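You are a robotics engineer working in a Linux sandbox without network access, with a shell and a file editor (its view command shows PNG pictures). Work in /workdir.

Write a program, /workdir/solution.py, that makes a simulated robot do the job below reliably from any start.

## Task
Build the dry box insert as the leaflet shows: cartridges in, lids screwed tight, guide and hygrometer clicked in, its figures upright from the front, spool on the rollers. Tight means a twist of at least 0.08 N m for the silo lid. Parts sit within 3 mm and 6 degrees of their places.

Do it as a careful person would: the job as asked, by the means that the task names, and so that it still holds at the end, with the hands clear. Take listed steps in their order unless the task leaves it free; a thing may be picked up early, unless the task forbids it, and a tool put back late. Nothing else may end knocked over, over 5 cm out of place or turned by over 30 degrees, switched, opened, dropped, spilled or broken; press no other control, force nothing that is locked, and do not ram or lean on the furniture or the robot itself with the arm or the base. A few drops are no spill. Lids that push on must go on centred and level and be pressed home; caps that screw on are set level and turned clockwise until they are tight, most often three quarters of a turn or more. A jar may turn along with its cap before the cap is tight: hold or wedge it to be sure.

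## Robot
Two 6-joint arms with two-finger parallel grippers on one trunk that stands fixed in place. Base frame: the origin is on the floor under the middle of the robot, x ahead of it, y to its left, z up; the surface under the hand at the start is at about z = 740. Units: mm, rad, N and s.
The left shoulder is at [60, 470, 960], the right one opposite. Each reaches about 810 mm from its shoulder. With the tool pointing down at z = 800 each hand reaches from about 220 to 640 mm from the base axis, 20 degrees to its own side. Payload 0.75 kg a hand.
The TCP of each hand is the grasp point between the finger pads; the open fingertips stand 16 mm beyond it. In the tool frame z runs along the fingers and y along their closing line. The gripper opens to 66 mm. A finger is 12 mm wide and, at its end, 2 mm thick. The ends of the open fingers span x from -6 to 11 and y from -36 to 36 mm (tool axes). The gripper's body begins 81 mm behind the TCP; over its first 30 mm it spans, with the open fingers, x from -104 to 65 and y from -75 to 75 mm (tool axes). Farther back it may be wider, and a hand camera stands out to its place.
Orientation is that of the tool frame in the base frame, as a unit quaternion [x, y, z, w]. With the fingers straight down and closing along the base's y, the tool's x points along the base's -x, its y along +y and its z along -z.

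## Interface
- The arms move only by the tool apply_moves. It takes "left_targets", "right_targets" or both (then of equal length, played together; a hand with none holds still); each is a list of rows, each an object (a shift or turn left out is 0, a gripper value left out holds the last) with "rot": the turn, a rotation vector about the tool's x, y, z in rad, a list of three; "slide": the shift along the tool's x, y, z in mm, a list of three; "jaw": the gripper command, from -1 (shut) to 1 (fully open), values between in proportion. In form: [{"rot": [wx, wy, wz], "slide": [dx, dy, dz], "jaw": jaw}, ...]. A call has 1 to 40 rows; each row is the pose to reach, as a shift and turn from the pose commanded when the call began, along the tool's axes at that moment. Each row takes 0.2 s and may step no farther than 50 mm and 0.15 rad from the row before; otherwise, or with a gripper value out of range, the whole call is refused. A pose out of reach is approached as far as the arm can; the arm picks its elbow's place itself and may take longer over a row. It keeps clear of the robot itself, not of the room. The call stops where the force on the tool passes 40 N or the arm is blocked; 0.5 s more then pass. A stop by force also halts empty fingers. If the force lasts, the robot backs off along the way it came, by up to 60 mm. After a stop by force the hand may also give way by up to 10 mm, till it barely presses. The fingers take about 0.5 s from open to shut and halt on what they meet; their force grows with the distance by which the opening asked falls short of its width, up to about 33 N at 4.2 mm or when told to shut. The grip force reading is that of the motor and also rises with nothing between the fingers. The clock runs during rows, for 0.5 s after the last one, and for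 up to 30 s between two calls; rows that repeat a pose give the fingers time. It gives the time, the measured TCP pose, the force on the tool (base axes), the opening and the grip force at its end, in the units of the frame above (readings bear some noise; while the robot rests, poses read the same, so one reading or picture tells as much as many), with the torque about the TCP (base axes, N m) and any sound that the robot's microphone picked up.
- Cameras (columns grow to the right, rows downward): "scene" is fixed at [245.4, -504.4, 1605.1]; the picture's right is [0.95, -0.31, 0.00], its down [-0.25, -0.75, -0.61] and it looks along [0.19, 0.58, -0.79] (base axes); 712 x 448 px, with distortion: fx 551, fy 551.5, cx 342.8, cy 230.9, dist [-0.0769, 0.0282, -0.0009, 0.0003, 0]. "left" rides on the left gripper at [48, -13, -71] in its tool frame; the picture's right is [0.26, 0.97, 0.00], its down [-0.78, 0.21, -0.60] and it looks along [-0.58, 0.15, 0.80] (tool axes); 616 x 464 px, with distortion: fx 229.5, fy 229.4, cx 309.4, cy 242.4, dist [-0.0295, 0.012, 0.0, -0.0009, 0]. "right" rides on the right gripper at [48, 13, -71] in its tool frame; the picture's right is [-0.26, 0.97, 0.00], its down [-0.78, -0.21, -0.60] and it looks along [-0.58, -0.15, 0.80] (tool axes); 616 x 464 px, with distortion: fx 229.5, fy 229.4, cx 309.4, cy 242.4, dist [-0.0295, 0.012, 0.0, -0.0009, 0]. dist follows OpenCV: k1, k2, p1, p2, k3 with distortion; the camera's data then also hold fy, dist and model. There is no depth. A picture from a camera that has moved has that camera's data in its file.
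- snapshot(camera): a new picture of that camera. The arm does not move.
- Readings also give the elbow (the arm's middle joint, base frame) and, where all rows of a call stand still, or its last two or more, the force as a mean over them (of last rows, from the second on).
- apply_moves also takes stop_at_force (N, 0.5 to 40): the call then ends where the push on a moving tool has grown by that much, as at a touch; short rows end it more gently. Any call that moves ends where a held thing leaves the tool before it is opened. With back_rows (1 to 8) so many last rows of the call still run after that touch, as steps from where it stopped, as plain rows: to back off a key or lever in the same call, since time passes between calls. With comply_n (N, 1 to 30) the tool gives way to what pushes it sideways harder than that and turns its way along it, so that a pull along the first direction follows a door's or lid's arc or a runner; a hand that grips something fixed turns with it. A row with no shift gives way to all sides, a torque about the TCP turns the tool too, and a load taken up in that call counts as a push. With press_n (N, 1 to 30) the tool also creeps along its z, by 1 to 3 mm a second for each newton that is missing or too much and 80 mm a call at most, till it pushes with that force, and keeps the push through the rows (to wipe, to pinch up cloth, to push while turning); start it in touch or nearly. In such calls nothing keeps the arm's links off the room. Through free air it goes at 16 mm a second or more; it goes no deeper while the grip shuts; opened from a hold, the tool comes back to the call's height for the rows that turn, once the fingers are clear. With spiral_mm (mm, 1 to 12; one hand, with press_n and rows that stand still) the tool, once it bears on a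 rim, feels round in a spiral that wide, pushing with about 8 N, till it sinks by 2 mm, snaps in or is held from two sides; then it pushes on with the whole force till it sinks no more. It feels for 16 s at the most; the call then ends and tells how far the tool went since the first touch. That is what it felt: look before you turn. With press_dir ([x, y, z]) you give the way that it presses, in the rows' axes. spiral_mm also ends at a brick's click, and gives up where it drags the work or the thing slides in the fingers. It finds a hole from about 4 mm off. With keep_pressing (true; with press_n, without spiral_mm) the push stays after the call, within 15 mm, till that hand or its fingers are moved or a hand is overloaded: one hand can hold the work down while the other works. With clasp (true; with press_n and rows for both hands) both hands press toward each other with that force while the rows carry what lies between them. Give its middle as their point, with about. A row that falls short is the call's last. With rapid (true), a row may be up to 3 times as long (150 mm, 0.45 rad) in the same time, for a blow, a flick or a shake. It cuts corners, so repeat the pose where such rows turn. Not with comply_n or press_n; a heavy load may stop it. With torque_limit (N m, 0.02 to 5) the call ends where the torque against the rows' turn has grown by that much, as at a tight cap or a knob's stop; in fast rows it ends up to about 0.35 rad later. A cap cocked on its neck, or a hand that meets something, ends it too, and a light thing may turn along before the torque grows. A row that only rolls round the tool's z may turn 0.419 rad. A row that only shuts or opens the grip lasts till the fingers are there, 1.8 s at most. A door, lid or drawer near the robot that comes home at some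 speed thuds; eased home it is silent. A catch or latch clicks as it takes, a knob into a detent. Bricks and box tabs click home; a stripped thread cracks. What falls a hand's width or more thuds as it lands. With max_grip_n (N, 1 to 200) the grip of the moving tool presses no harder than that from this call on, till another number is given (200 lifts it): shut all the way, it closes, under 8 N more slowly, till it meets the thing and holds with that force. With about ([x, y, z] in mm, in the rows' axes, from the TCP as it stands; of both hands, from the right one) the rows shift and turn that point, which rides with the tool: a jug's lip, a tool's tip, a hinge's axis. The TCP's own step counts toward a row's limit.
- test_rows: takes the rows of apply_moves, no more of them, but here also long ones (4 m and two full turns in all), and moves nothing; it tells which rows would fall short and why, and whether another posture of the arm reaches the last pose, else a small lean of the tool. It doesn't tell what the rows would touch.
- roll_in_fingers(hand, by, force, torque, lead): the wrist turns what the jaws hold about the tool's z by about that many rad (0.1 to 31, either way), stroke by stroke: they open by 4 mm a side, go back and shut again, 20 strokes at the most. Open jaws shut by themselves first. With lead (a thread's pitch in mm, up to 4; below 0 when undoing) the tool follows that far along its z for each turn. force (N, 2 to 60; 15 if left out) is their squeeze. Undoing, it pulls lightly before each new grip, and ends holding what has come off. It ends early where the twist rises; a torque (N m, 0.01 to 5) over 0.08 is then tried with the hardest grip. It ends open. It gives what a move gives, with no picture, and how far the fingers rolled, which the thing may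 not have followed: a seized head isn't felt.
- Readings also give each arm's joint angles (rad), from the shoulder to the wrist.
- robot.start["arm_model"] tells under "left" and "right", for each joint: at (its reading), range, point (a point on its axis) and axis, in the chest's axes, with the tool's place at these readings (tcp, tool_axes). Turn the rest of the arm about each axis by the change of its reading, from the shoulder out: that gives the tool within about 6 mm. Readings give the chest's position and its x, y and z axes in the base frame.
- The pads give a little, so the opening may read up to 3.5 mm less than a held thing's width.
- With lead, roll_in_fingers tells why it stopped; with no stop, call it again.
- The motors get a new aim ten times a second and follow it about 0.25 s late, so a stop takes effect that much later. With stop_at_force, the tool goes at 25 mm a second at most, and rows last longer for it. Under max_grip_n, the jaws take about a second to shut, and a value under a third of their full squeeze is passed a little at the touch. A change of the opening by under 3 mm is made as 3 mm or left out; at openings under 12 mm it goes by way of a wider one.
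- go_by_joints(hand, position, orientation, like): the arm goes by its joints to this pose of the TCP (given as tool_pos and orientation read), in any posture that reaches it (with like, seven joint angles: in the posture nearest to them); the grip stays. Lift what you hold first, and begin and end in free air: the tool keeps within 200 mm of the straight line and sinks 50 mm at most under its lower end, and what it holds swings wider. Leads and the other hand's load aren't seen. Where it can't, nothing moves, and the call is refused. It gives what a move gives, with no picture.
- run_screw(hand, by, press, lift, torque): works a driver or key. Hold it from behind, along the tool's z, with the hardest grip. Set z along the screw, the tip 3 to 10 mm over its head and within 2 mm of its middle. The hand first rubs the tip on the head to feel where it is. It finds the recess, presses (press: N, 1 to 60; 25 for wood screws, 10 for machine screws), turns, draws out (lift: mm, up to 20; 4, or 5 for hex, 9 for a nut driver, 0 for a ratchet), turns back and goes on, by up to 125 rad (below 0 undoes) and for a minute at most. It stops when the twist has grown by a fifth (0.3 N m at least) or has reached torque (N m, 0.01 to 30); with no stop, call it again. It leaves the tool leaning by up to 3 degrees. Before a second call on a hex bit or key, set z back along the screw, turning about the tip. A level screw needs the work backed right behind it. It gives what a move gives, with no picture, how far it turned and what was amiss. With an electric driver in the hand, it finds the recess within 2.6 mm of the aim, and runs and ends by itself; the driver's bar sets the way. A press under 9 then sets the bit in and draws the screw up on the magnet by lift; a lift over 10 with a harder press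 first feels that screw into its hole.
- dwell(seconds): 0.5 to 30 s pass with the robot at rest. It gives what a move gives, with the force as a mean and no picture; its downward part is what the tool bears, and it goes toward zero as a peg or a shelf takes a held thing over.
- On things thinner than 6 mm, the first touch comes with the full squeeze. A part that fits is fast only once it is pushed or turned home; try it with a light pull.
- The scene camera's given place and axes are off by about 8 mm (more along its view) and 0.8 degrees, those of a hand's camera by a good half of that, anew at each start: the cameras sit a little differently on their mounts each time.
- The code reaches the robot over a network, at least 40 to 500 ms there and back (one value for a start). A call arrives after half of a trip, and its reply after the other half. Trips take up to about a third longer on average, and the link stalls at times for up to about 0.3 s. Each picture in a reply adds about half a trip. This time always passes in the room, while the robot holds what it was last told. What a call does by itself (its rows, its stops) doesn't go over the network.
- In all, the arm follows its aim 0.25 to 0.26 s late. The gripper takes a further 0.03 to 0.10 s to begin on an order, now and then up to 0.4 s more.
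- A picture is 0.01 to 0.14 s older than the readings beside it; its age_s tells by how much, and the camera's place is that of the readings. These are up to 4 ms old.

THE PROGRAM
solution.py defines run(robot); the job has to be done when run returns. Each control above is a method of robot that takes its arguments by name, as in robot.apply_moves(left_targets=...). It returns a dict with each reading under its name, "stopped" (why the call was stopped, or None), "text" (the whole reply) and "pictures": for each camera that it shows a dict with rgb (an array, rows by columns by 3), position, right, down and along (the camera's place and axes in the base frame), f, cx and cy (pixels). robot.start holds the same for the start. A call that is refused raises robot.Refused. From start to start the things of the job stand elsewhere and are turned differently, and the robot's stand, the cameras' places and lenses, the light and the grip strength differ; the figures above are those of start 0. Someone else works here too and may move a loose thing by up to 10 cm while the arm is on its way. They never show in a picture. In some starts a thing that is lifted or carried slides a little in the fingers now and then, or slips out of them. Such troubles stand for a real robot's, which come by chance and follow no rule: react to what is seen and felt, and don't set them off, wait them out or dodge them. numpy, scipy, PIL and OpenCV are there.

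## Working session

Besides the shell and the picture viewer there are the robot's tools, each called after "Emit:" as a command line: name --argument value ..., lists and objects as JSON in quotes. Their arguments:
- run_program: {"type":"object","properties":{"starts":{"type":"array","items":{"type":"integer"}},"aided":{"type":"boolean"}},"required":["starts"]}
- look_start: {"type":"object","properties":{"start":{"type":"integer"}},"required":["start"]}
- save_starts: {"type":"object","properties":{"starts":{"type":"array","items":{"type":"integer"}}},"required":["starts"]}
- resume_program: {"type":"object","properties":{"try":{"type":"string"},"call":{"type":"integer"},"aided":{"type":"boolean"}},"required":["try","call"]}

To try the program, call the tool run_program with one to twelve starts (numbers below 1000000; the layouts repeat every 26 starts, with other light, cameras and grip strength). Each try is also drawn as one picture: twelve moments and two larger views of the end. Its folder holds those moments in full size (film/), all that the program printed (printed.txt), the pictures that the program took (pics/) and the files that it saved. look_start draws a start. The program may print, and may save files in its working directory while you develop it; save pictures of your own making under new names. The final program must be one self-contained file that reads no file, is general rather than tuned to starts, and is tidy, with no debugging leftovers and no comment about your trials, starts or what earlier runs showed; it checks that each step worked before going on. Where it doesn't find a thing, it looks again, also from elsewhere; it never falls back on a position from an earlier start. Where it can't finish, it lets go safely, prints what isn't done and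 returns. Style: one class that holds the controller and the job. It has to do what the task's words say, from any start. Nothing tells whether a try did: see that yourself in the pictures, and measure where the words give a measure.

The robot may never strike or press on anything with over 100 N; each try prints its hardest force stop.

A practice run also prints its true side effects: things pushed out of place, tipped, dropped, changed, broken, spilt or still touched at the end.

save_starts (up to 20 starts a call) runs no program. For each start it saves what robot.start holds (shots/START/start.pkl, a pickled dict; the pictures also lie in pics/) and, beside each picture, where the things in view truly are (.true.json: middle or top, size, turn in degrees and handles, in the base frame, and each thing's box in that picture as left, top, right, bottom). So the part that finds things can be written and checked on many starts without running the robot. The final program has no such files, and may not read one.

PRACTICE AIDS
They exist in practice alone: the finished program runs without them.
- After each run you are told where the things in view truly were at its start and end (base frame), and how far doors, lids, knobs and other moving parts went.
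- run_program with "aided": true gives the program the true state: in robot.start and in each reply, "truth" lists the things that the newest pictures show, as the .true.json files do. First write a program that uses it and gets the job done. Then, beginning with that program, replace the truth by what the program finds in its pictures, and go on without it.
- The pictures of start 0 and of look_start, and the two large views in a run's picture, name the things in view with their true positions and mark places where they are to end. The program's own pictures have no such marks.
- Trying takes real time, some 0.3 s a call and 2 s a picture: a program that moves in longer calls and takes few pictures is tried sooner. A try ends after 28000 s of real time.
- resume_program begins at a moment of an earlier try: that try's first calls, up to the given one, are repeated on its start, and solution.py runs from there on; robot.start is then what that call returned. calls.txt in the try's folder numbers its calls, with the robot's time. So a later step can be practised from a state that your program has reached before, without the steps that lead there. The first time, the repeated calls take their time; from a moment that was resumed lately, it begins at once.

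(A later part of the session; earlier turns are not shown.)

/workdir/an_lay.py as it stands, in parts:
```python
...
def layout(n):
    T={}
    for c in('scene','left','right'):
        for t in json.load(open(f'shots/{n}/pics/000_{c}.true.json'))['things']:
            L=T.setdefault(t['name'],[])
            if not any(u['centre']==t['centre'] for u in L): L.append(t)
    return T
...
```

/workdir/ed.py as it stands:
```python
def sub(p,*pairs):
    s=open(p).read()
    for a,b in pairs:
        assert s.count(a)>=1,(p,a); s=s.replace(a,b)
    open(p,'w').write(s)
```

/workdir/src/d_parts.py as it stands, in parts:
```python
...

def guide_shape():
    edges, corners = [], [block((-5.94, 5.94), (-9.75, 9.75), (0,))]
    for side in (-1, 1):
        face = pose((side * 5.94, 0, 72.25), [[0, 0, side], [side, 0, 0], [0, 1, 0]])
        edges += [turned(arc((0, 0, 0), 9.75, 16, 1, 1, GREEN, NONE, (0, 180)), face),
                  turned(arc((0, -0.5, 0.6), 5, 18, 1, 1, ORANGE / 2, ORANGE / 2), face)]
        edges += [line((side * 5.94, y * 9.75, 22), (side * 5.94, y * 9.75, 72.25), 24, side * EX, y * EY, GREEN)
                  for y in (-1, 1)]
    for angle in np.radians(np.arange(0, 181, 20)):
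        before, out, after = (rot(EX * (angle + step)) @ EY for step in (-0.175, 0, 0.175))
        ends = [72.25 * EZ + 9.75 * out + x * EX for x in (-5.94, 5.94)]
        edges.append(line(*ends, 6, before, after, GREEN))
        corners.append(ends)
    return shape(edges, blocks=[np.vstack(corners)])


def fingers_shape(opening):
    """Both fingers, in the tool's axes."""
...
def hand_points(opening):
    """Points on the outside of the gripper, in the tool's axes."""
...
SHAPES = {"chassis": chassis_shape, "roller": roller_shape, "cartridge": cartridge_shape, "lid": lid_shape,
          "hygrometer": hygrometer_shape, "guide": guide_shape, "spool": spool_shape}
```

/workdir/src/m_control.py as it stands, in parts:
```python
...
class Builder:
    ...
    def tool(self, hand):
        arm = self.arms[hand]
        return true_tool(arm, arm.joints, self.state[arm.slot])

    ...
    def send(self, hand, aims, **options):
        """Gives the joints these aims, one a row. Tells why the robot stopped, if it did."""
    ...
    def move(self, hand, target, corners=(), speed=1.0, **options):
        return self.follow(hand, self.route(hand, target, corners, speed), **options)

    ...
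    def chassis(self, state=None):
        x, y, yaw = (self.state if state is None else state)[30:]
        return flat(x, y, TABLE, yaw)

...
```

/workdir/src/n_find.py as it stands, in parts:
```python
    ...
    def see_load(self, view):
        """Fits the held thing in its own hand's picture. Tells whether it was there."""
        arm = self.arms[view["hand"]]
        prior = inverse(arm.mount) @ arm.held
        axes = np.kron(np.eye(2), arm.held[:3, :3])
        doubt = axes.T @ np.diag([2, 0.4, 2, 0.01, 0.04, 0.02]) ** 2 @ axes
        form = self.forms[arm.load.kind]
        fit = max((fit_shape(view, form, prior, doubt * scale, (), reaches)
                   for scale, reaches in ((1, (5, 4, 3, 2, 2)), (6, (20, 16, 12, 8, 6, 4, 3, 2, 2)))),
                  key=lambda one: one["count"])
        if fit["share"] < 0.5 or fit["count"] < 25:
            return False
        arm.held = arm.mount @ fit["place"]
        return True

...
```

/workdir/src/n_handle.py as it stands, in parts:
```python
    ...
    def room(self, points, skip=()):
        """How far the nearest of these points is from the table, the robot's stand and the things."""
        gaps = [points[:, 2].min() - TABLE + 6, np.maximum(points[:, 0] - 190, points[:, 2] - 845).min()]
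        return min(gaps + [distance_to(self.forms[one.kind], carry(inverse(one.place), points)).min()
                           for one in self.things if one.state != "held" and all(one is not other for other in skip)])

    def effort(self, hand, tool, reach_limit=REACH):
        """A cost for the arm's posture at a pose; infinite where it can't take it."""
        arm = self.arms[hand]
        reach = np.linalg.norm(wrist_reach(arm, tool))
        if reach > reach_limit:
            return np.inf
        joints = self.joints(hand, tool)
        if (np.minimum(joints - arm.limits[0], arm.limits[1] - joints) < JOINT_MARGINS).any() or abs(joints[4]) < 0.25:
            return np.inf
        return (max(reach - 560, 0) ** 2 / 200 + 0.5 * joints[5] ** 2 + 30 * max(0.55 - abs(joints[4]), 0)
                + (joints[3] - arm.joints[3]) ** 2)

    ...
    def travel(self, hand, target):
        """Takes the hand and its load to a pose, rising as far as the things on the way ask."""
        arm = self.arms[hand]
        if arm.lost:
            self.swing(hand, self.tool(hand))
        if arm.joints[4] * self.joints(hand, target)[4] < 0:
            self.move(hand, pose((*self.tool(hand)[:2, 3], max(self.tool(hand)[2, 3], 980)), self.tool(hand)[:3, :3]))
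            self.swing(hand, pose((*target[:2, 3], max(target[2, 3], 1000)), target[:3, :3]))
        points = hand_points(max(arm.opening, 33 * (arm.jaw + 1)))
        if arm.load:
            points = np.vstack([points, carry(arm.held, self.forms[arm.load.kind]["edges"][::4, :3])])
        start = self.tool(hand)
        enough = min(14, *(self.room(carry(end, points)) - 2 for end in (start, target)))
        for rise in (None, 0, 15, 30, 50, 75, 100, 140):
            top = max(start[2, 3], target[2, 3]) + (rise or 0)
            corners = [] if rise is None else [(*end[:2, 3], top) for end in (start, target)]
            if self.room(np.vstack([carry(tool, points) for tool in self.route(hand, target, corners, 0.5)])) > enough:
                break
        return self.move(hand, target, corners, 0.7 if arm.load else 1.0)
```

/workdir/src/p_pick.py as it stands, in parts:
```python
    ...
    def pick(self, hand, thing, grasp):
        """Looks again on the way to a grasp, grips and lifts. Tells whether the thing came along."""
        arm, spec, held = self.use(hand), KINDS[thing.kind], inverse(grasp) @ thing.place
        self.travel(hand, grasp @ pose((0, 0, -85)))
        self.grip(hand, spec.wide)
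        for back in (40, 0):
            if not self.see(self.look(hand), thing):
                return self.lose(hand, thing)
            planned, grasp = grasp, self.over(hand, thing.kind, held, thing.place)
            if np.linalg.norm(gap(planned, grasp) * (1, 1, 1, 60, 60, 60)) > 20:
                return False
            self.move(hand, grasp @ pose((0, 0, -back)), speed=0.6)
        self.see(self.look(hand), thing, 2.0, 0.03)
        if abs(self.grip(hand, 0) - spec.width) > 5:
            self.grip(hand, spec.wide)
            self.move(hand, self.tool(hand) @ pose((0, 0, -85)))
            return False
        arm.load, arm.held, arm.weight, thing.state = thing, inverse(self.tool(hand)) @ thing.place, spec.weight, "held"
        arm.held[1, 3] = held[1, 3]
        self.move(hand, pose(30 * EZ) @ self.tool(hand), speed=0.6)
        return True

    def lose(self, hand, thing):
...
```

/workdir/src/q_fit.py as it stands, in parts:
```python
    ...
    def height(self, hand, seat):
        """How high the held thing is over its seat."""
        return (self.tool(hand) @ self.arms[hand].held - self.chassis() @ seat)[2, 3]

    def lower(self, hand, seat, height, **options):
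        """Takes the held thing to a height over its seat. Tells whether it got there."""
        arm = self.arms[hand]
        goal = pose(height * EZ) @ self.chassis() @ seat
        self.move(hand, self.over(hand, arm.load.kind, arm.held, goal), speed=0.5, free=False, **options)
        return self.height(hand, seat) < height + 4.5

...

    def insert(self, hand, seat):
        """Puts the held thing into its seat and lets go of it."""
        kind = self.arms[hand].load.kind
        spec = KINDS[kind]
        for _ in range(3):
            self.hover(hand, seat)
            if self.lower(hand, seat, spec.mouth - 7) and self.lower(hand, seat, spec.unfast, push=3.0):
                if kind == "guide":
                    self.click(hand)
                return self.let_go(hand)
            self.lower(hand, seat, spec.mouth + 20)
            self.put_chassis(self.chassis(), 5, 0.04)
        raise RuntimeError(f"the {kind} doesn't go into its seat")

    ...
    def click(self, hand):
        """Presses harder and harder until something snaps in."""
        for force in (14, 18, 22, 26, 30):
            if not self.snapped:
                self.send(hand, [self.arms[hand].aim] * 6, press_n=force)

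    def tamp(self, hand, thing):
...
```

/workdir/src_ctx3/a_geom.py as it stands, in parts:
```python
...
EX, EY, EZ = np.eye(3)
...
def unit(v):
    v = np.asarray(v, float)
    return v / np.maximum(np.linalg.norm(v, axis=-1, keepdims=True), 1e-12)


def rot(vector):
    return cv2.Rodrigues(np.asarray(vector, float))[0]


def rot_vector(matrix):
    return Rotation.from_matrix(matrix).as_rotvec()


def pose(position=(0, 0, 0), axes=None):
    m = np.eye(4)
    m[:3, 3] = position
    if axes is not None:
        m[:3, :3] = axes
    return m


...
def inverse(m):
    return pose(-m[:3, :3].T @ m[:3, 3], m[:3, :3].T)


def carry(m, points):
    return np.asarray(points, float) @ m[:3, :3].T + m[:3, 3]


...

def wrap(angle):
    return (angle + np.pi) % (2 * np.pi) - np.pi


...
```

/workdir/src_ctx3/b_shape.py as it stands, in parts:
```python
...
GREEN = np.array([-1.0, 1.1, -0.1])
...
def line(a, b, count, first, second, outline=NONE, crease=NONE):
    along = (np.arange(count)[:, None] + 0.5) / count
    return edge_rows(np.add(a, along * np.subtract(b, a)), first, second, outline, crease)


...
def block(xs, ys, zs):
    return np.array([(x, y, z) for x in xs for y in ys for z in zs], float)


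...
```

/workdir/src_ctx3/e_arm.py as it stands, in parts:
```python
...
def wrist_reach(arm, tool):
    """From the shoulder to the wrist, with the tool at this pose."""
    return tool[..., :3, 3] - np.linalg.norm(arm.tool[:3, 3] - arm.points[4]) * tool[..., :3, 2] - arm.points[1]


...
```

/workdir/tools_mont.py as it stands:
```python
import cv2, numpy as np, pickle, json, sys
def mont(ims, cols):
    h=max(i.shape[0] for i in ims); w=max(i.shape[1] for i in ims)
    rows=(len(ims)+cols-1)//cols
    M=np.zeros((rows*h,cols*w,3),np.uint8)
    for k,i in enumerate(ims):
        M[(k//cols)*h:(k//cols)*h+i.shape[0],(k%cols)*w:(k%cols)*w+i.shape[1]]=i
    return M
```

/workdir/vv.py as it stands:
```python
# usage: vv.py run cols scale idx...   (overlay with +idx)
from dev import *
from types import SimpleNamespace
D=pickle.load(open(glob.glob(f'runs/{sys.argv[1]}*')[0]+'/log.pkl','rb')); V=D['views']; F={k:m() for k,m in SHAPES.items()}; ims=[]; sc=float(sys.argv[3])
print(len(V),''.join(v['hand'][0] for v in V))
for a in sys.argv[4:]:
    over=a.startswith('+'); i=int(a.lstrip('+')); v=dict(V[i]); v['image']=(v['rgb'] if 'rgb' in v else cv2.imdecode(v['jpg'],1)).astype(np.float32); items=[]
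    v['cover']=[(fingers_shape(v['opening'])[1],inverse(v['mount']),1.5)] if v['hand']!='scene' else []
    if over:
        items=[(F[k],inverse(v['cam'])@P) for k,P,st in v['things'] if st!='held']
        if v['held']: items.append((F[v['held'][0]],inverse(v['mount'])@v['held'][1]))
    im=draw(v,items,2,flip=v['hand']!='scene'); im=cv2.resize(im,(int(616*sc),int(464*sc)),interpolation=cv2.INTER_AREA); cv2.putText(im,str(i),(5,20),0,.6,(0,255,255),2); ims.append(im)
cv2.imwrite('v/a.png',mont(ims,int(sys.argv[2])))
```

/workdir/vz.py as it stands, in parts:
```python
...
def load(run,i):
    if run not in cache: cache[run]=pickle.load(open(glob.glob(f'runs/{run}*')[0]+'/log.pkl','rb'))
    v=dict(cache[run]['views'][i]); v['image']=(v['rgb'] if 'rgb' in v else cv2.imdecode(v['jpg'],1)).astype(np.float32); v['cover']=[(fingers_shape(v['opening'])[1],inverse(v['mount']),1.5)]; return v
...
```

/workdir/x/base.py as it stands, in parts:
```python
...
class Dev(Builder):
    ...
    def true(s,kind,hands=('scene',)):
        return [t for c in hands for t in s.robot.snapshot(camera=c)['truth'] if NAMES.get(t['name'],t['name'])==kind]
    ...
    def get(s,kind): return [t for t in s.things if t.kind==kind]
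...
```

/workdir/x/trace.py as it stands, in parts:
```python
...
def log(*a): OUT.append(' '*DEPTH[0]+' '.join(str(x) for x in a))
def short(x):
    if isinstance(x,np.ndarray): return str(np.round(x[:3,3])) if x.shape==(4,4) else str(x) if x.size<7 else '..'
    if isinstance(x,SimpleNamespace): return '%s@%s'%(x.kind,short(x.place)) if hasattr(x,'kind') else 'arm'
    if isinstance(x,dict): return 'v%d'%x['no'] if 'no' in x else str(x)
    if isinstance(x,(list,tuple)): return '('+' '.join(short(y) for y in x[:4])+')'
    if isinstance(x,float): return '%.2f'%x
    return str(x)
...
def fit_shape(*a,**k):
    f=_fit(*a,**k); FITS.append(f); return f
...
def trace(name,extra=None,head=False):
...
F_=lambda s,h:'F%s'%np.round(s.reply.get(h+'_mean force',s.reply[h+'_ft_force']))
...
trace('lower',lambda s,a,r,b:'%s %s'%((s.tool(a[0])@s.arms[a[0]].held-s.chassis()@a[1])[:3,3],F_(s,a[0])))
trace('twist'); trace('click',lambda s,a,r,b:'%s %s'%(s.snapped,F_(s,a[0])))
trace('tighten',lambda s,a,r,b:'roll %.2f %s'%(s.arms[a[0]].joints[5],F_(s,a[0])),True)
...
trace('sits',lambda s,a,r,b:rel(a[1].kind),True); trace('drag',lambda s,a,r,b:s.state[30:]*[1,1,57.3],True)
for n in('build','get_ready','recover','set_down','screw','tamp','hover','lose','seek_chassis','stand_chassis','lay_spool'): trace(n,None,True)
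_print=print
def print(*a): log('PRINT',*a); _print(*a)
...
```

View /workdir/v/a.png

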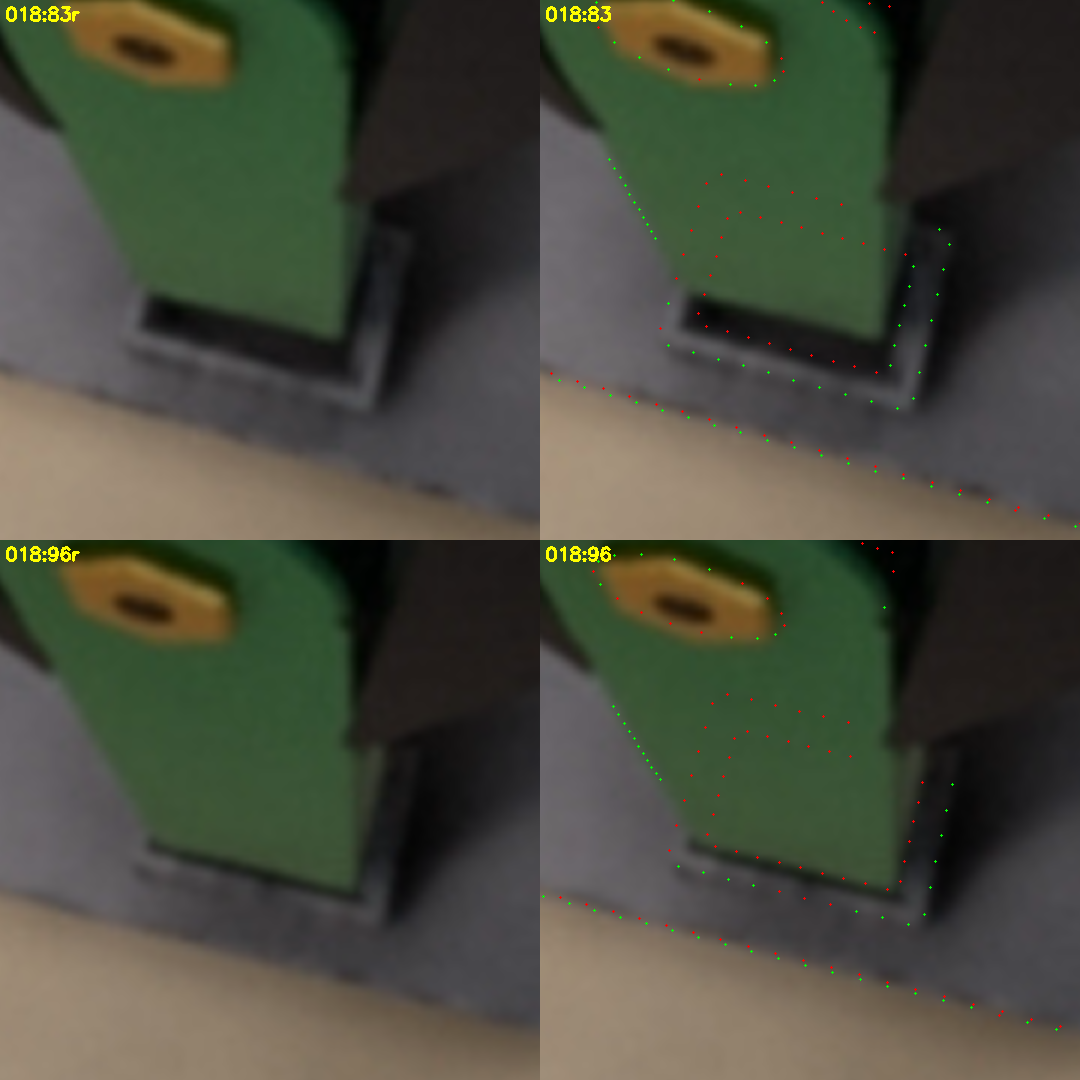

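```bash
cd /workdir && cat ed.py && python3 - <<'E'
from ed import sub
sub('src/d_parts.py',
('def guide_shape():\n    edges, corners = [], [block((-5.94, 5.94), (-9.75, 9.75), (0,))]\n',
 'def guide_shape(foot=22.0):\n    """The guide, as it shows from this height up."""\n    edges, corners = [], [block((-5.94, 5.94), (-9.75, 9.75), (0,))]\n'),
('''        edges += [line((side * 5.94, y * 9.75, 22), (side * 5.94, y * 9.75, 72.25), 24, side * EX, y * EY, GREEN)
                  for y in (-1, 1)]
''','''        edges += [line((side * 5.94, y * 9.75, foot), (side * 5.94, y * 9.75, 72.25), int(36 - foot / 2),
                       side * EX, y * EY, GREEN) for y in (-1, 1)]
        if not foot:
            edges.append(line((side * 5.94, -9.75, 0), (side * 5.94, 9.75, 0), 20, side * EX, -EZ, GREEN))
'''))
E
cat > t_g.py <<'E'
from dev import *
D=pickle.load(open('runs/018_start27/log.pkl','rb'))
for i in (78,79,81,83,84,95,96):
    v=dict(D['views'][i]); v['image']=cv2.imdecode(v['jpg'],1).astype(np.float32); v['cover']=[(fingers_shape(v['opening'])[1],inverse(v['mount']),1.5)]
    held=v['held'][1]; prior=inverse(v['mount'])@held; axes=np.kron(np.eye(2),held[:3,:3]); doubt=axes.T@np.diag([2,.4,2,.01,.04,.02])**2@axes
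    for foot in (22,0):
        form=guide_shape(foot); out=''
        for scale,reaches in ((1,(5,4,3,2,2)),(6,(20,16,12,8,6,4,3,2,2))):
            f=fit_shape(v,form,prior,doubt*scale,(),reaches); H=v['mount']@f['place']
            out+=' | %.2f/%d %s top %s tilt %.1f'%(f['share'],f['count'],H[:3,3],carry(H,(0,0,72)),np.degrees(np.arcsin(H[0,2])))
        print(i,foot,out)
E
python3 t_g.py
```

```text
def sub(p,*pairs):
    s=open(p).read()
    for a,b in pairs:
        assert s.count(a)>=1,(p,a); s=s.replace(a,b)
    open(p,'w').write(s)
78 22  | 0.68/38 [-6.64 -0.05 64.28] top [ 6.39  0.33 -6.53] tilt 10.4 | 0.80/40 [-6.33 -0.22 63.97] top [ 6.68  0.13 -6.84] tilt 10.4
78 0  | 0.78/68 [-6.62  0.09 64.22] top [ 6.44  0.31 -6.59] tilt 10.4 | 0.85/69 [-6.63  0.28 64.07] top [ 6.56  0.18 -6.72] tilt 10.5
79 22  | 0.84/41 [-6.3  -0.32 63.79] top [ 6.8   0.02 -7.01] tilt 10.5 | 0.84/41 [-6.18 -0.43 63.55] top [ 6.99 -0.09 -7.23] tilt 10.5
79 0  | 0.89/71 [-6.35 -0.17 63.51] top [ 6.95 -0.06 -7.25] tilt 10.7 | 0.90/71 [-6.34  0.23 63.3 ] top [ 7.06 -0.2  -7.44] tilt 10.7
81 22  | 0.82/40 [-5.56 -0.58 63.66] top [ 7.   -0.06 -7.24] tilt 10.0 | 0.84/41 [-5.41 -0.66 63.54] top [ 7.07 -0.16 -7.36] tilt 10.0
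81 0  | 0.91/73 [-6.14 -0.4  63.21] top [ 7.23 -0.11 -7.53] tilt 10.7 | 0.88/71 [-6.16  0.08 63.13] top [ 7.22 -0.26 -7.62] tilt 10.7
83 22  | 0.82/40 [-5.53 -0.71 63.56] top [ 7.07 -0.14 -7.33] tilt 10.1 | 0.82/40 [-5.39 -0.81 63.5 ] top [ 7.13 -0.17 -7.4 ] tilt 10.0
83 0  | 0.85/69 [-6.11 -0.48 63.28] top [ 7.22 -0.14 -7.47] tilt 10.7 | 0.88/71 [-6.14  0.04 63.12] top [ 7.29 -0.26 -7.62] tilt 10.7
84 22  | 0.80/40 [-5.55 -0.71 63.59] top [ 7.05 -0.21 -7.3 ] tilt 10.1 | 0.80/40 [-5.63 -0.71 63.45] top [ 7.13 -0.22 -7.41] tilt 10.2
84 0  | 0.77/62 [-6.32 -0.48 62.95] top [ 7.4  -0.27 -7.73] tilt 11.0 | 0.84/68 [-6.49  0.32 63.24] top [ 7.12 -0.24 -7.46] tilt 10.9
95 22  | 0.64/36 [-7.18 -0.06 64.38] top [ 6.96  0.33 -6.22] tilt 11.3 | 0.67/37 [-7.14 -0.22 64.02] top [ 7.33  0.33 -6.51] tilt 11.6
95 0  | 0.75/66 [-6.3  -0.03 64.61] top [ 6.99  0.35 -6.15] tilt 10.6 | 0.76/67 [-6.2  -0.1  64.24] top [ 7.35  0.37 -6.47] tilt 10.9
96 22  | 0.63/36 [-6.63 -0.08 64.46] top [ 7.05  0.27 -6.23] tilt 10.9 | 0.67/36 [-6.6  -0.08 64.78] top [ 7.    0.54 -5.92] tilt 10.9
96 0  | 0.77/66 [-6.23 -0.11 64.73] top [ 6.94  0.34 -6.06] tilt 10.5 | 0.77/68 [-6.21 -0.17 64.64] top [ 7.04  0.38 -6.12] tilt 10.6
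```

```bash
cd /workdir && cat > t_g2.py <<'E'
from dev import *
D=pickle.load(open('runs/018_start27/log.pkl','rb'))
for i in (78,79,80,81,82,83,95,96):
    v=D['views'][i]; T={t['name']:t for t in v['truth']}
    c=T['insert chassis']; Y=rot(EZ*np.radians(c['yaw'])); C=pose(np.r_[c['centre'][:2],740]+Y@[18.5,27,0],Y)
    g=T['filament guide']; B=inverse(v['chassis'])@v['cam']@inverse(v['mount'])@v['held'][1]
    print(i,'true mid',carry(inverse(C),g['centre']),'yaw',g['yaw']-c['yaw'],'tilt',g['tilt'],'| believed mid',carry(B,(0,0,41)),'foot',B[:3,3],'rot',rot_vector(B[:3,:3])*57.3, c['centre'],c['yaw'])
for m in D['moves']:
    if 281<m['call']<300 or 329<m['call']<338: print(m['call'],m['err'],m['force'],m['joints'],(m['joints']-m['aim'])*1000)
print(g)
E
python3 t_g2.py
```

```text
78 true mid [-145.79   -2.5    93.  ] yaw -1.0 tilt 0 | believed mid [-147.13   -1.54   93.12] foot [-147.13   -1.66   52.12] rot [ -0.     0.28 179.86] [358.0, -22.0, 762.0] -41.0
79 true mid [-144.94   -0.44   67.  ] yaw 1.0 tilt 0 | believed mid [-146.     -0.13   67.19] foot [-145.85   -0.31   26.19] rot [   0.34   -0.39 -179.97] [358.0, -22.0, 762.0] -41.0
80 true mid [-144.94   -0.44   92.  ] yaw 1.0 tilt 1 | believed mid [-146.46   -0.36   93.14] foot [-146.49   -0.41   52.14] rot [  0.05   0.11 179.94] [358.0, -22.0, 762.0] -41.0
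81 true mid [-144.94   -0.44   66.  ] yaw 1.0 tilt 1 | believed mid [-145.13   -0.56   67.24] foot [-145.18   -0.63   26.24] rot [  -0.11   -0.14 -179.9 ] [358.0, -22.0, 762.0] -41.0
82 true mid [-145.6     0.32   92.  ] yaw 1.0 tilt 1 | believed mid [-146.71   -0.2    93.2 ] foot [-146.86   -0.15   52.2 ] rot [  -0.32    0.12 -179.98] [358.0, -22.0, 762.0] -41.0
83 true mid [-144.94   -0.44   66.  ] yaw 1.0 tilt 1 | believed mid [-146.01   -0.29   66.7 ] foot [-145.97   -0.26   25.7 ] rot [   0.1     0.06 -179.99] [358.0, -22.0, 762.0] -41.0
95 true mid [-145.79   -2.5    93.  ] yaw 1.0 tilt 0 | believed mid [-146.39   -1.12   92.47] foot [-146.37   -1.07   51.47] rot [ -0.05  -0.11 179.98] [358.0, -22.0, 762.0] -41.0
96 true mid [-146.35   -0.34   64.  ] yaw 0.0 tilt 2 | believed mid [-147.03    0.22   64.22] foot [-147.19    0.13   23.22] rot [  0.35   0.2  179.85] [358.0, -22.0, 762.0] -41.0
282 [-1.75 -0.25  0.08] [-3.6, 6.8, -0.1] [1.04 0.57 1.44 0.05 1.29 0.24] [ 0.47  3.45 19.08  0.89 -4.15 -4.68]
284 [-0.07  0.03  1.2 ] [1.2, -1.8, 2.0] [1.03 0.62 1.46 0.06 1.23 0.25] [ 3.    0.47  6.32  1.17 -0.49 -5.07]
286 [ 0.33 -0.82  6.49] [-1.3, 1.6, 16.4] [1.03 0.64 1.46 0.06 1.21 0.25] [ 2.4  -5.95 -2.58  4.7  15.52 -4.89]
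287 [-0.06 -0.35 -0.24] [-0.4, 0.7, -6.0] [1.03 0.6  1.45 0.06 1.26 0.26] [-1.19 34.27 14.46  3.13 -2.4  -5.35]
288 [-0.55  0.03  0.13] [0.4, 0.0, -4.7] [1.03 0.58 1.43 0.06 1.3  0.26] [-1.01 32.28 16.79  3.83 -2.19 -4.52]
290 [ 0.35 -0.98  1.23] [1.5, -1.9, 1.3] [1.03 0.62 1.45 0.06 1.24 0.26] [-1.85  6.39 -4.79  4.74  9.44 -2.39]
292 [ 0.27 -0.79  6.87] [0.3, 2.0, 14.8] [1.03 0.64 1.46 0.06 1.21 0.25] [-2.08 -3.7  -8.43  4.07 23.79 -2.89]
293 [-1.42 -0.56  0.58] [-0.2, 0.3, -3.8] [1.03 0.6  1.45 0.06 1.26 0.26] [ 1.28 32.05 15.27  3.98  0.06 -6.59]
294 [-0.62  0.24  0.17] [-1.0, 0.4, -4.3] [1.03 0.58 1.43 0.05 1.3  0.27] [ 4.84 33.76 14.05  2.64  2.56 -1.66]
296 [-0.22 -0.2   0.7 ] [0.6, -1.6, 2.3] [1.03 0.62 1.46 0.05 1.23 0.26] [ 4.78  3.67  1.26 -2.24  4.84  4.16]
298 [ 0.16 -0.59  6.54] [0.9, 0.4, 14.2] [1.03 0.64 1.46 0.05 1.21 0.26] [ 4.75 -3.94 -7.24 -2.5  22.91  1.04]
299 [-1.22 -0.3   0.63] [-0.5, 0.5, -3.8] [1.03 0.6  1.45 0.06 1.26 0.26] [ 4.97 31.91 15.3   1.57  1.24 -5.26]
330 [-1.07 -0.57 -0.51] [-3.7, 5.7, -0.4] [1.04 0.58 1.43 0.05 1.3  0.25] [ 1.54  5.83 14.66 -2.4  -2.45 -1.77]
332 [-0.53  0.79 -1.8 ] [-2.2, 2.0, 1.5] [1.03 0.63 1.44 0.06 1.26 0.24] [ 4.72  7.58  3.74  1.02  2.37 -1.62]
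334 [ 0.66  0.12 -0.34] [-0.1, -0.8, 1.8] [1.03 0.66 1.44 0.06 1.23 0.24] [ 3.73  7.79 -1.6   2.73  5.95 -5.54]
335 [ 0.45  0.16 -0.93] [2.3, -2.6, 9.6] [1.03 0.66 1.45 0.06 1.22 0.24] [-2.58  1.86 -0.58  5.48  1.56 -3.24]
{'name': 'filament guide', 'centre': [279.0, 82.0, 804.0], 'size': [16.0, 20.0, 82.0], 'yaw': -41.0, 'tilt': 2, 'foot_top_z': [762.0, 845.0]}
```

```bash
cd /workdir && cat an_lay.py t_station.py | head -70; python3 - <<'E'
import json,glob,numpy as np
for n in range(26):
    T={}
    for f in glob.glob(f'shots/{n}/pics/*.true.json'):
        d=json.load(open(f)); 
        for t in (d if isinstance(d,list) else d.get('things',d.get('truth',[]))): T[t['name']]=t
    s=T['sample spool']; c=np.array(s['centre'][:2])-(60,470); out=np.degrees(np.arctan2(c[1],c[0]))
    ch=[t for k,t in T.items() if 'chock' in k]
    print(n,s['centre'],'r %.0f'%np.hypot(*c),'axis-out %.0f'%((s['yaw']+90-out+90)%180-90), ch[0]['size'] if ch and n==0 else '')
E
```

```text
from dev import *
def layout(n):
    T={}
    for c in('scene','left','right'):
        for t in json.load(open(f'shots/{n}/pics/000_{c}.true.json'))['things']:
            L=T.setdefault(t['name'],[])
            if not any(u['centre']==t['centre'] for u in L): L.append(t)
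    return T
SL=np.array([60,470,960.]);SR=np.array([60,-470,960.])
if __name__=='__main__':
  for n in range(26):
    T=layout(n); 
    if 'sample spool' not in T: print(n,'no spool');continue
    t=T['sample spool'][0]; c=np.array(t['centre']); u=level(np.radians(t['yaw'])); a=np.cross(EZ,u)
    if a@(c-SL)<0:a=-a
    if u@(c-SL)<0:u=-u
    out=[]
    for lean in(0,5,10,15,20):
        best=(1e9,)
        for ti in range(0,61,5):
            z=-EZ*np.cos(np.radians(ti))+u*np.sin(np.radians(ti)); z=z*np.cos(np.radians(lean))+a*np.sin(np.radians(lean))
            d=np.linalg.norm(c+EZ*55-200*z-SL)
            if d<best[0]:best=(d,ti)
        out.append('%3.0f@%2d'%best)
    hub=np.linalg.norm(c+EZ*48-200*a-SL)
    r=lambda name,S,h:[int(np.hypot(*(np.array(t['centre'])-S)[:2])) for t in T.get(name,[])]
    print(n,c[:2],int(t['yaw']),'off-axis %.0f'%np.degrees(np.arccos(a@unit((c-SL)*[1,1,0]))),out,'hub %.0f'%hub,'| rol',r('spool roller',SL,0),'gui',r('filament guide',SL,0),'cart',r('desiccant cartridge',SR,0),'lid',r('silo lid',SR,0),'hyg',r('hygrometer',SR,0))
from dev import *
from an_lay import layout
src=''.join(open(f).read() for f in sorted(glob.glob('src/*.py'))); exec(src); exec(open('x/base.py').read())
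class Fake:
    def __init__(s,n):
        s.start=pickle.load(open(f'shots/{n}/start.pkl','rb')); s.start['truth']=[t for L in layout(n).values() for t in L]
def fake(n):
    b=Dev(Fake(n)); b.put_chassis([P for k,P in b.truth if k=='chassis'][0],8,.05); return b
if __name__=='__main__':
    for n in range(26):
        T=layout(n); print(n,{k.split()[-1]:len(v) for k,v in T.items()})
0 [617.0, 385.0, 815.0] r 563 axis-out -13 
1 [673.0, 336.0, 815.0] r 627 axis-out 8 
2 [715.0, 94.0, 815.0] r 755 axis-out 18 
3 [696.0, 248.0, 815.0] r 674 axis-out 40 
4 [710.0, 365.0, 815.0] r 658 axis-out -10 
5 [610.0, 145.0, 815.0] r 639 axis-out 8 
6 [717.0, 240.0, 815.0] r 696 axis-out 26 
7 [641.0, 314.0, 815.0] r 602 axis-out 7 
8 [604.0, 293.0, 815.0] r 572 axis-out 14 
9 [617.0, 222.0, 815.0] r 610 axis-out 22 
10 [624.0, 230.0, 815.0] r 613 axis-out -10 
11 [616.0, 279.0, 815.0] r 588 axis-out 8 
12 [612.0, 237.0, 815.0] r 599 axis-out 60 
13 [601.0, 322.0, 815.0] r 561 axis-out 14 
14 [692.0, 284.0, 815.0] r 659 axis-out 6 
15 [617.0, 326.0, 815.0] r 575 axis-out 48 
16 [698.0, 121.0, 815.0] r 727 axis-out 1 
17 [622.0, 211.0, 815.0] r 619 axis-out 44 
18 [597.0, 342.0, 815.0] r 552 axis-out -18 
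19 [676.0, 208.0, 815.0] r 669 axis-out 24 
20 [626.0, 330.0, 815.0] r 583 axis-out 30 
21 [673.0, 118.0, 815.0] r 707 axis-out 52 
22 [597.0, 77.0, 815.0] r 665 axis-out 10 
23 [599.0, 284.0, 815.0] r 570 axis-out -9 
24 [575.0, 327.0, 815.0] r 534 axis-out 16 
25 [589.0, 312.0, 815.0] r 552 axis-out -3 
```

```bash
cd /workdir && python3 - <<'E'
from an_lay import *
for n in (2,16,21): print({k:v for k,v in layout(n).items() if 'chock' in k or 'rest' in k or 'sample' in k or 'leaf' in k})
E
python3 vv.py 018 2 1 98 100
```

```text
{'sample spool': [{'name': 'sample spool', 'centre': [715.0, 94.0, 815.0], 'size': [140.0, 140.0, 44.0], 'yaw': -102.0, 'tilt': 90, 'foot_top_z': [745.0, 885.0], 'box': [143, 214, 228, 304]}], 'roller rest': [{'name': 'roller rest', 'centre': [452.0, 208.0, 750.0], 'size': [160.0, 80.0, 21.0], 'yaw': -123.0, 'tilt': 0, 'foot_top_z': [740.0, 761.0], 'box': [245, 342, 370, 439]}], 'spool chock': [{'name': 'spool chock', 'centre': [715.0, 94.0, 752.0], 'size': [120.0, 60.0, 25.0], 'yaw': -102.0, 'tilt': 0, 'foot_top_z': [740.0, 765.0], 'box': [157, 267, 231, 320]}]}
{'sample spool': [{'name': 'sample spool', 'centre': [698.0, 121.0, 815.0], 'size': [140.0, 140.0, 44.0], 'yaw': -118.0, 'tilt': 90, 'foot_top_z': [745.0, 885.0], 'box': [114, 253, 210, 348]}], 'roller rest': [{'name': 'roller rest', 'centre': [354.0, 156.0, 750.0], 'size': [160.0, 80.0, 21.0], 'yaw': -50.0, 'tilt': 0, 'foot_top_z': [740.0, 761.0], 'box': [332, 335, 433, 438]}]}
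{'sample spool': [{'name': 'sample spool', 'centre': [673.0, 118.0, 815.0], 'size': [140.0, 140.0, 44.0], 'yaw': -68.0, 'tilt': 90, 'foot_top_z': [745.0, 885.0], 'box': [188, 236, 224, 299]}], 'roller rest': [{'name': 'roller rest', 'centre': [536.0, 221.0, 750.0], 'size': [160.0, 80.0, 21.0], 'yaw': -92.0, 'tilt': 0, 'foot_top_z': [740.0, 761.0], 'box': [204, 310, 275, 381]}], 'spool chock': [{'name': 'spool chock', 'centre': [673.0, 118.0, 752.0], 'size': [120.0, 60.0, 25.0], 'yaw': -68.0, 'tilt': 0, 'foot_top_z': [740.0, 765.0], 'box': [194, 263, 229, 310]}]}
106 llllllllllrrrrrrrrrrrllllllllllllrrrrrrrrrrrrrrrrrrrrrrrrrrrrrrrrrrrrrrrrrrlllllllllllllllllllllllllllrrrr
```

View /workdir/v/a.png

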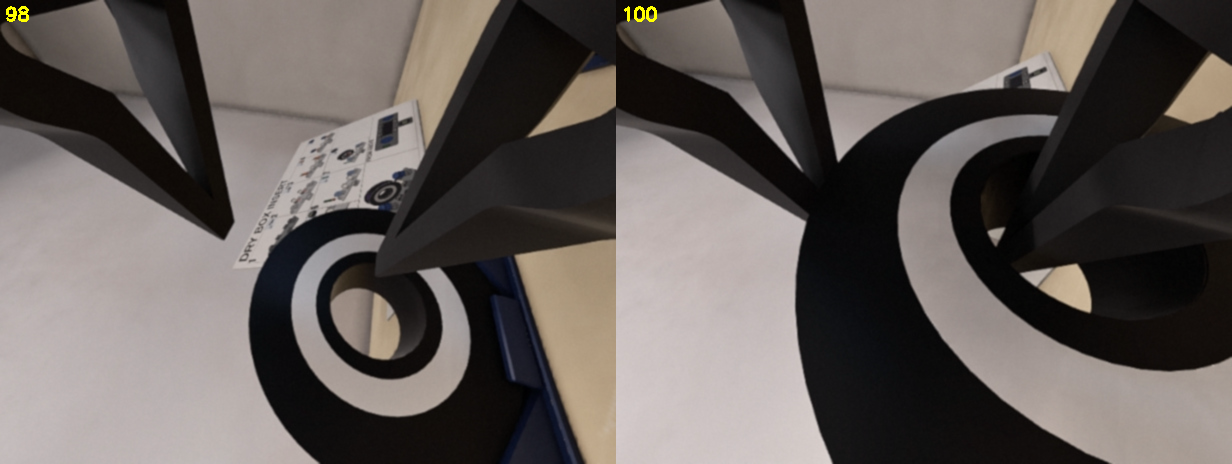

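```bash
cd /workdir && grep -n "foot" src/d_parts.py && ls runs | tail -8 && ls x && cat x/e8.py | head -60
```

```text
89:def guide_shape(foot=22.0):
96:        edges += [line((side * 5.94, y * 9.75, foot), (side * 5.94, y * 9.75, 72.25), int(36 - foot / 2),
98:        if not foot:
017_start32
017_start33
017_start34
017_start35
017_start36
017_start37
017_start38
018_start27
base.py
d1.py
e1.py
e2.py
e3.py
e4.py
e5.py
e6.py
e7.py
e8.py
trace.py
def run(robot):
    b=Dev(robot); b.calibrate()
    try:
        b.stand_chassis(); print('chassis',b.state[30:]*[1,1,57.3]); b.tell('chassis')
        for kind,seat in [b.steps[i] for i in (0,1,6,8)]:
            h=KINDS[kind].hand; a=b.use(h); spec=KINDS[kind]; t=b.take(kind,seat)
            if not t: continue
            if kind=='spool':
                b.travel(h,pose(30*EZ)@b.choose_landing(h,t,a.held,b.chassis()@seat)[1]); print('load',b.see_load(b.look(h)),b.fitted())
                b.travel('right',b.viewpoint('right',carry(b.chassis(),(0,0,60)),290,b.state[32]+2.5))
                for z in (12,4,None):
                    v=b.look('right'); t.place=b.tool(h)@a.held; t.state='loose'; t.play=(4,.03); b.see_chassis(v); print('  chassis',b.fitted(),end=' '); ok=b.see(v,t); t.state='held'; a.held=inverse(b.tool(h))@t.place
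                    print('spool',ok,b.fitted(),(inverse(b.chassis())@t.place)[:3,3],(inverse(b.chassis())@t.place)[:3,2]*10); b.rel('spool')
                    if z: b.lower(h,seat,z)
                b.lower(h,seat,-1,push=4.); b.rel('spool')
            else:
                b.hover(h,seat)
                for z in (spec.mouth-5,3):
                    got=b.lower(h,seat,z); print('  z',z,'miss',b.miss(h,seat),'F',b.force(h),b.said())
                    if got>z+4: break
            if kind in('guide',): b.rel(kind); b.click(h); b.rel(kind)
            if kind=='lid': b.screw(h,seat)
            b.let_go(h); t.state='seated'; t.seat=seat; b.put_chassis(b.chassis(),5,.03)
            if kind=='hygrometer':
                b.rel(kind); b.see_chassis(b.look(h)); b.grip(h,0); P=b.chassis()@seat
                T=pose(P[:3,3]+EZ*24,b.tool(h)[:3,:3])@pose((-3.5,0,-16)); b.move(h,pose(EZ*12)@T,speed=.6); b.move(h,T,speed=.5)
                for f in (8,12,16,20,25,30):
                    b.send(h,[a.aim]*6,press_n=f); print('  press',f,b.force(h),(b.tool(h)@pose((3.5,0,16))-P)[:3,3],b.said(),end=''); b.rel(kind)
                    if b.reply.get('heard'): print(b.reply.keys(),b.reply['heard']); break
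                b.move(h,pose(EZ*70)@b.tool(h)); b.grip(h,66); b.rel(kind)
            if kind=='spool': h='right'
            v=b.look(h); ok=b.see_chassis(v); print('  chassis',ok,b.fitted(),end=''); t.play=(3,.1); ok=b.see(v,t); print('  seen',ok,b.fitted(),(inverse(b.chassis())@t.place)[:3,3]); b.place_seated()
        b.park('left'); b.park('right')
        for k in('roller','lid','hygrometer','guide','spool'): b.rel(k)
    finally: b.save()
```

```bash
cd /workdir && python3 - <<'E'
from ed import sub
sub('src/d_parts.py',
('''          "hygrometer": hygrometer_shape, "guide": guide_shape, "spool": spool_shape}''',
 '''          "hygrometer": hygrometer_shape, "guide": guide_shape, "held guide": lambda: guide_shape(0.0),
          "spool": spool_shape}'''))
sub('src/n_find.py',
('        form = self.forms[arm.load.kind]\n','        form = self.forms.get("held " + arm.load.kind, self.forms[arm.load.kind])\n'))
sub('src/a_geom.py',
('def wrap(angle):','''def pivot(point, turn):
    """The pose of a turn, given as a rotation vector, about a point."""
    return pose(point, rot(turn)) @ pose(-np.asarray(point))


def wrap(angle):'''))
sub('src/p_pick.py',
('''        self.move(hand, pose(30 * EZ) @ self.tool(hand), speed=0.6)
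        return True
''','''        lifted = pose(30 * EZ) @ self.tool(hand)
        self.move(hand, lifted, speed=0.6, free=spec.weight < 1)
        if self.tool(hand)[2, 3] < lifted[2, 3] - 15:
            self.heave(hand, lifted)
        return True

    def heave(self, hand, lifted):
        """For a load farther out than the shoulder can raise it: the wrist tips it out of its holder,
        and the arm swings it aside and draws it in over the table."""
        arm, start = self.arms[hand], self.tool(hand)
        shoulder, reach = arm.points[1], wrist_reach(arm, start)
        inward = pose(-80 * unit(reach * (1, 1, 0)))
        tipped = pivot(shoulder + reach, 0.16 * unit(np.cross(start[:3, 2], EZ))) @ start
        aside = max((pivot(shoulder, EZ * angle) for angle in (-0.19, 0.19)),
                    key=lambda turn: min(self.room(carry(turn @ inward @ start, self.hand_and_load(hand))), 5)
                    - 0.01 * (turn @ start)[0, 3])
        for target in (tipped, aside @ tipped, aside @ inward @ lifted):
            self.move(hand, target, speed=0.4, free=False)
'''))
sub('src/n_handle.py',
('''        points = hand_points(max(arm.opening, 33 * (arm.jaw + 1)))
        if arm.load:
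            points = np.vstack([points, carry(arm.held, self.forms[arm.load.kind]["edges"][::4, :3])])
        start = self.tool(hand)
''','''        start, points = self.tool(hand), self.hand_and_load(hand)
'''),
('''    def effort(self''','''    def hand_and_load(self, hand):
        """Points on the outside of the gripper and of what it holds, in the tool's axes."""
        arm = self.arms[hand]
        points = hand_points(max(arm.opening, 33 * (arm.jaw + 1)))
        if arm.load:
            return np.vstack([points, carry(arm.held, self.forms[arm.load.kind]["edges"][::4, :3])])
        return points

    def effort(self'''))
sub('src/q_fit.py',
('''            if self.lower(hand, seat, spec.mouth - 7) and self.lower(hand, seat, spec.unfast, push=3.0):
''','''            if not (self.lower(hand, seat, spec.mouth - 7) and self.lower(hand, seat, spec.unfast, push=3.0)):
                self.press(hand, 10, spiral_mm=4)
            if self.height(hand, seat) < spec.unfast + 4.5:
'''),
('''    def insert(self''','''    def press(self, hand, force, **options):
        self.send(hand, [self.arms[hand].aim] * 6, press_n=force, press_dir=(-self.tool(hand)[2, :3]).tolist(), **options)

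    def insert(self'''),
('''                self.send(hand, [self.arms[hand].aim] * 6, press_n=force)
''','''                self.press(hand, force)
'''))
sub('x/trace.py',
("trace('twist');","trace('press',lambda s,a,r,b:'%s %s'%(short(inverse(s.chassis())@s.tool(a[0])@(s.arms[a[0]].held if s.arms[a[0]].load else np.eye(4))),F_(s,a[0])))\ntrace('twist');"),
("'stand_chassis','lay_spool')","'stand_chassis','lay_spool','heave')"))
E
cat t_plan.py; python3 build.py x/trace.py
```

```text
from t_station import *
import time
for n in [int(a) for a in sys.argv[1:]] or range(26):
    b=fake(n); b.holders=[(*t.place[:2,3],48) for t in b.things if t.kind in('roller','guide')]; t0=time.time(); out='%d from %s'%(n,np.round(b.state[30:]*[1,1,57.3]))
    while b.steps:
        for _ in range(6):
            way=b.plan_way()
            if len(way)<2: break
            c=b.choose_handle(way)
            if c is None: out+=' NOHANDLE'; break
            g=min(chassis_gaps(way[:len(c[3])],b.discs()))
            b.put_chassis(c[3][-1],1,1); out+=' | %s x%.0f p%.0f %d/%d gap %.0f ->%s'%(c[0][0],c[1][0,3],np.degrees(np.arccos(-c[1][2,2])),len(c[3]),len(way),g,np.round(b.state[30:]*[1,1,57.3]))
        while b.steps:
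            kind,seat=b.steps[0]; h=KINDS[kind].hand
            if max(spare_reach(b.arms[h],b.chassis()@t)-3*c for t,c in b.seat_tools(kind,seat))<0: out+=' AGAIN'; break
            b.steps.pop(0); opts=[(b.choose_grasp(h,t,b.chassis()@seat),t) for t in b.loose(kind)]; good=[o for o in opts if o[0] is not None]
            t=(good or opts)[0][1]
            if good: g=good[0][0]; out+=' %s%.0f'%(kind[0],np.degrees(np.arccos(-g[2,2])))
            else: out+=' %s:%s'%(kind[0],'stage' if b.choose_grasp(h,t) is not None else 'NONE')
            t.state='seated'; t.seat=seat; b.place_seated()
        if len(out)>700: break
    print(out,'%.0fs'%(time.time()-t0),flush=True)
1792 lines
```

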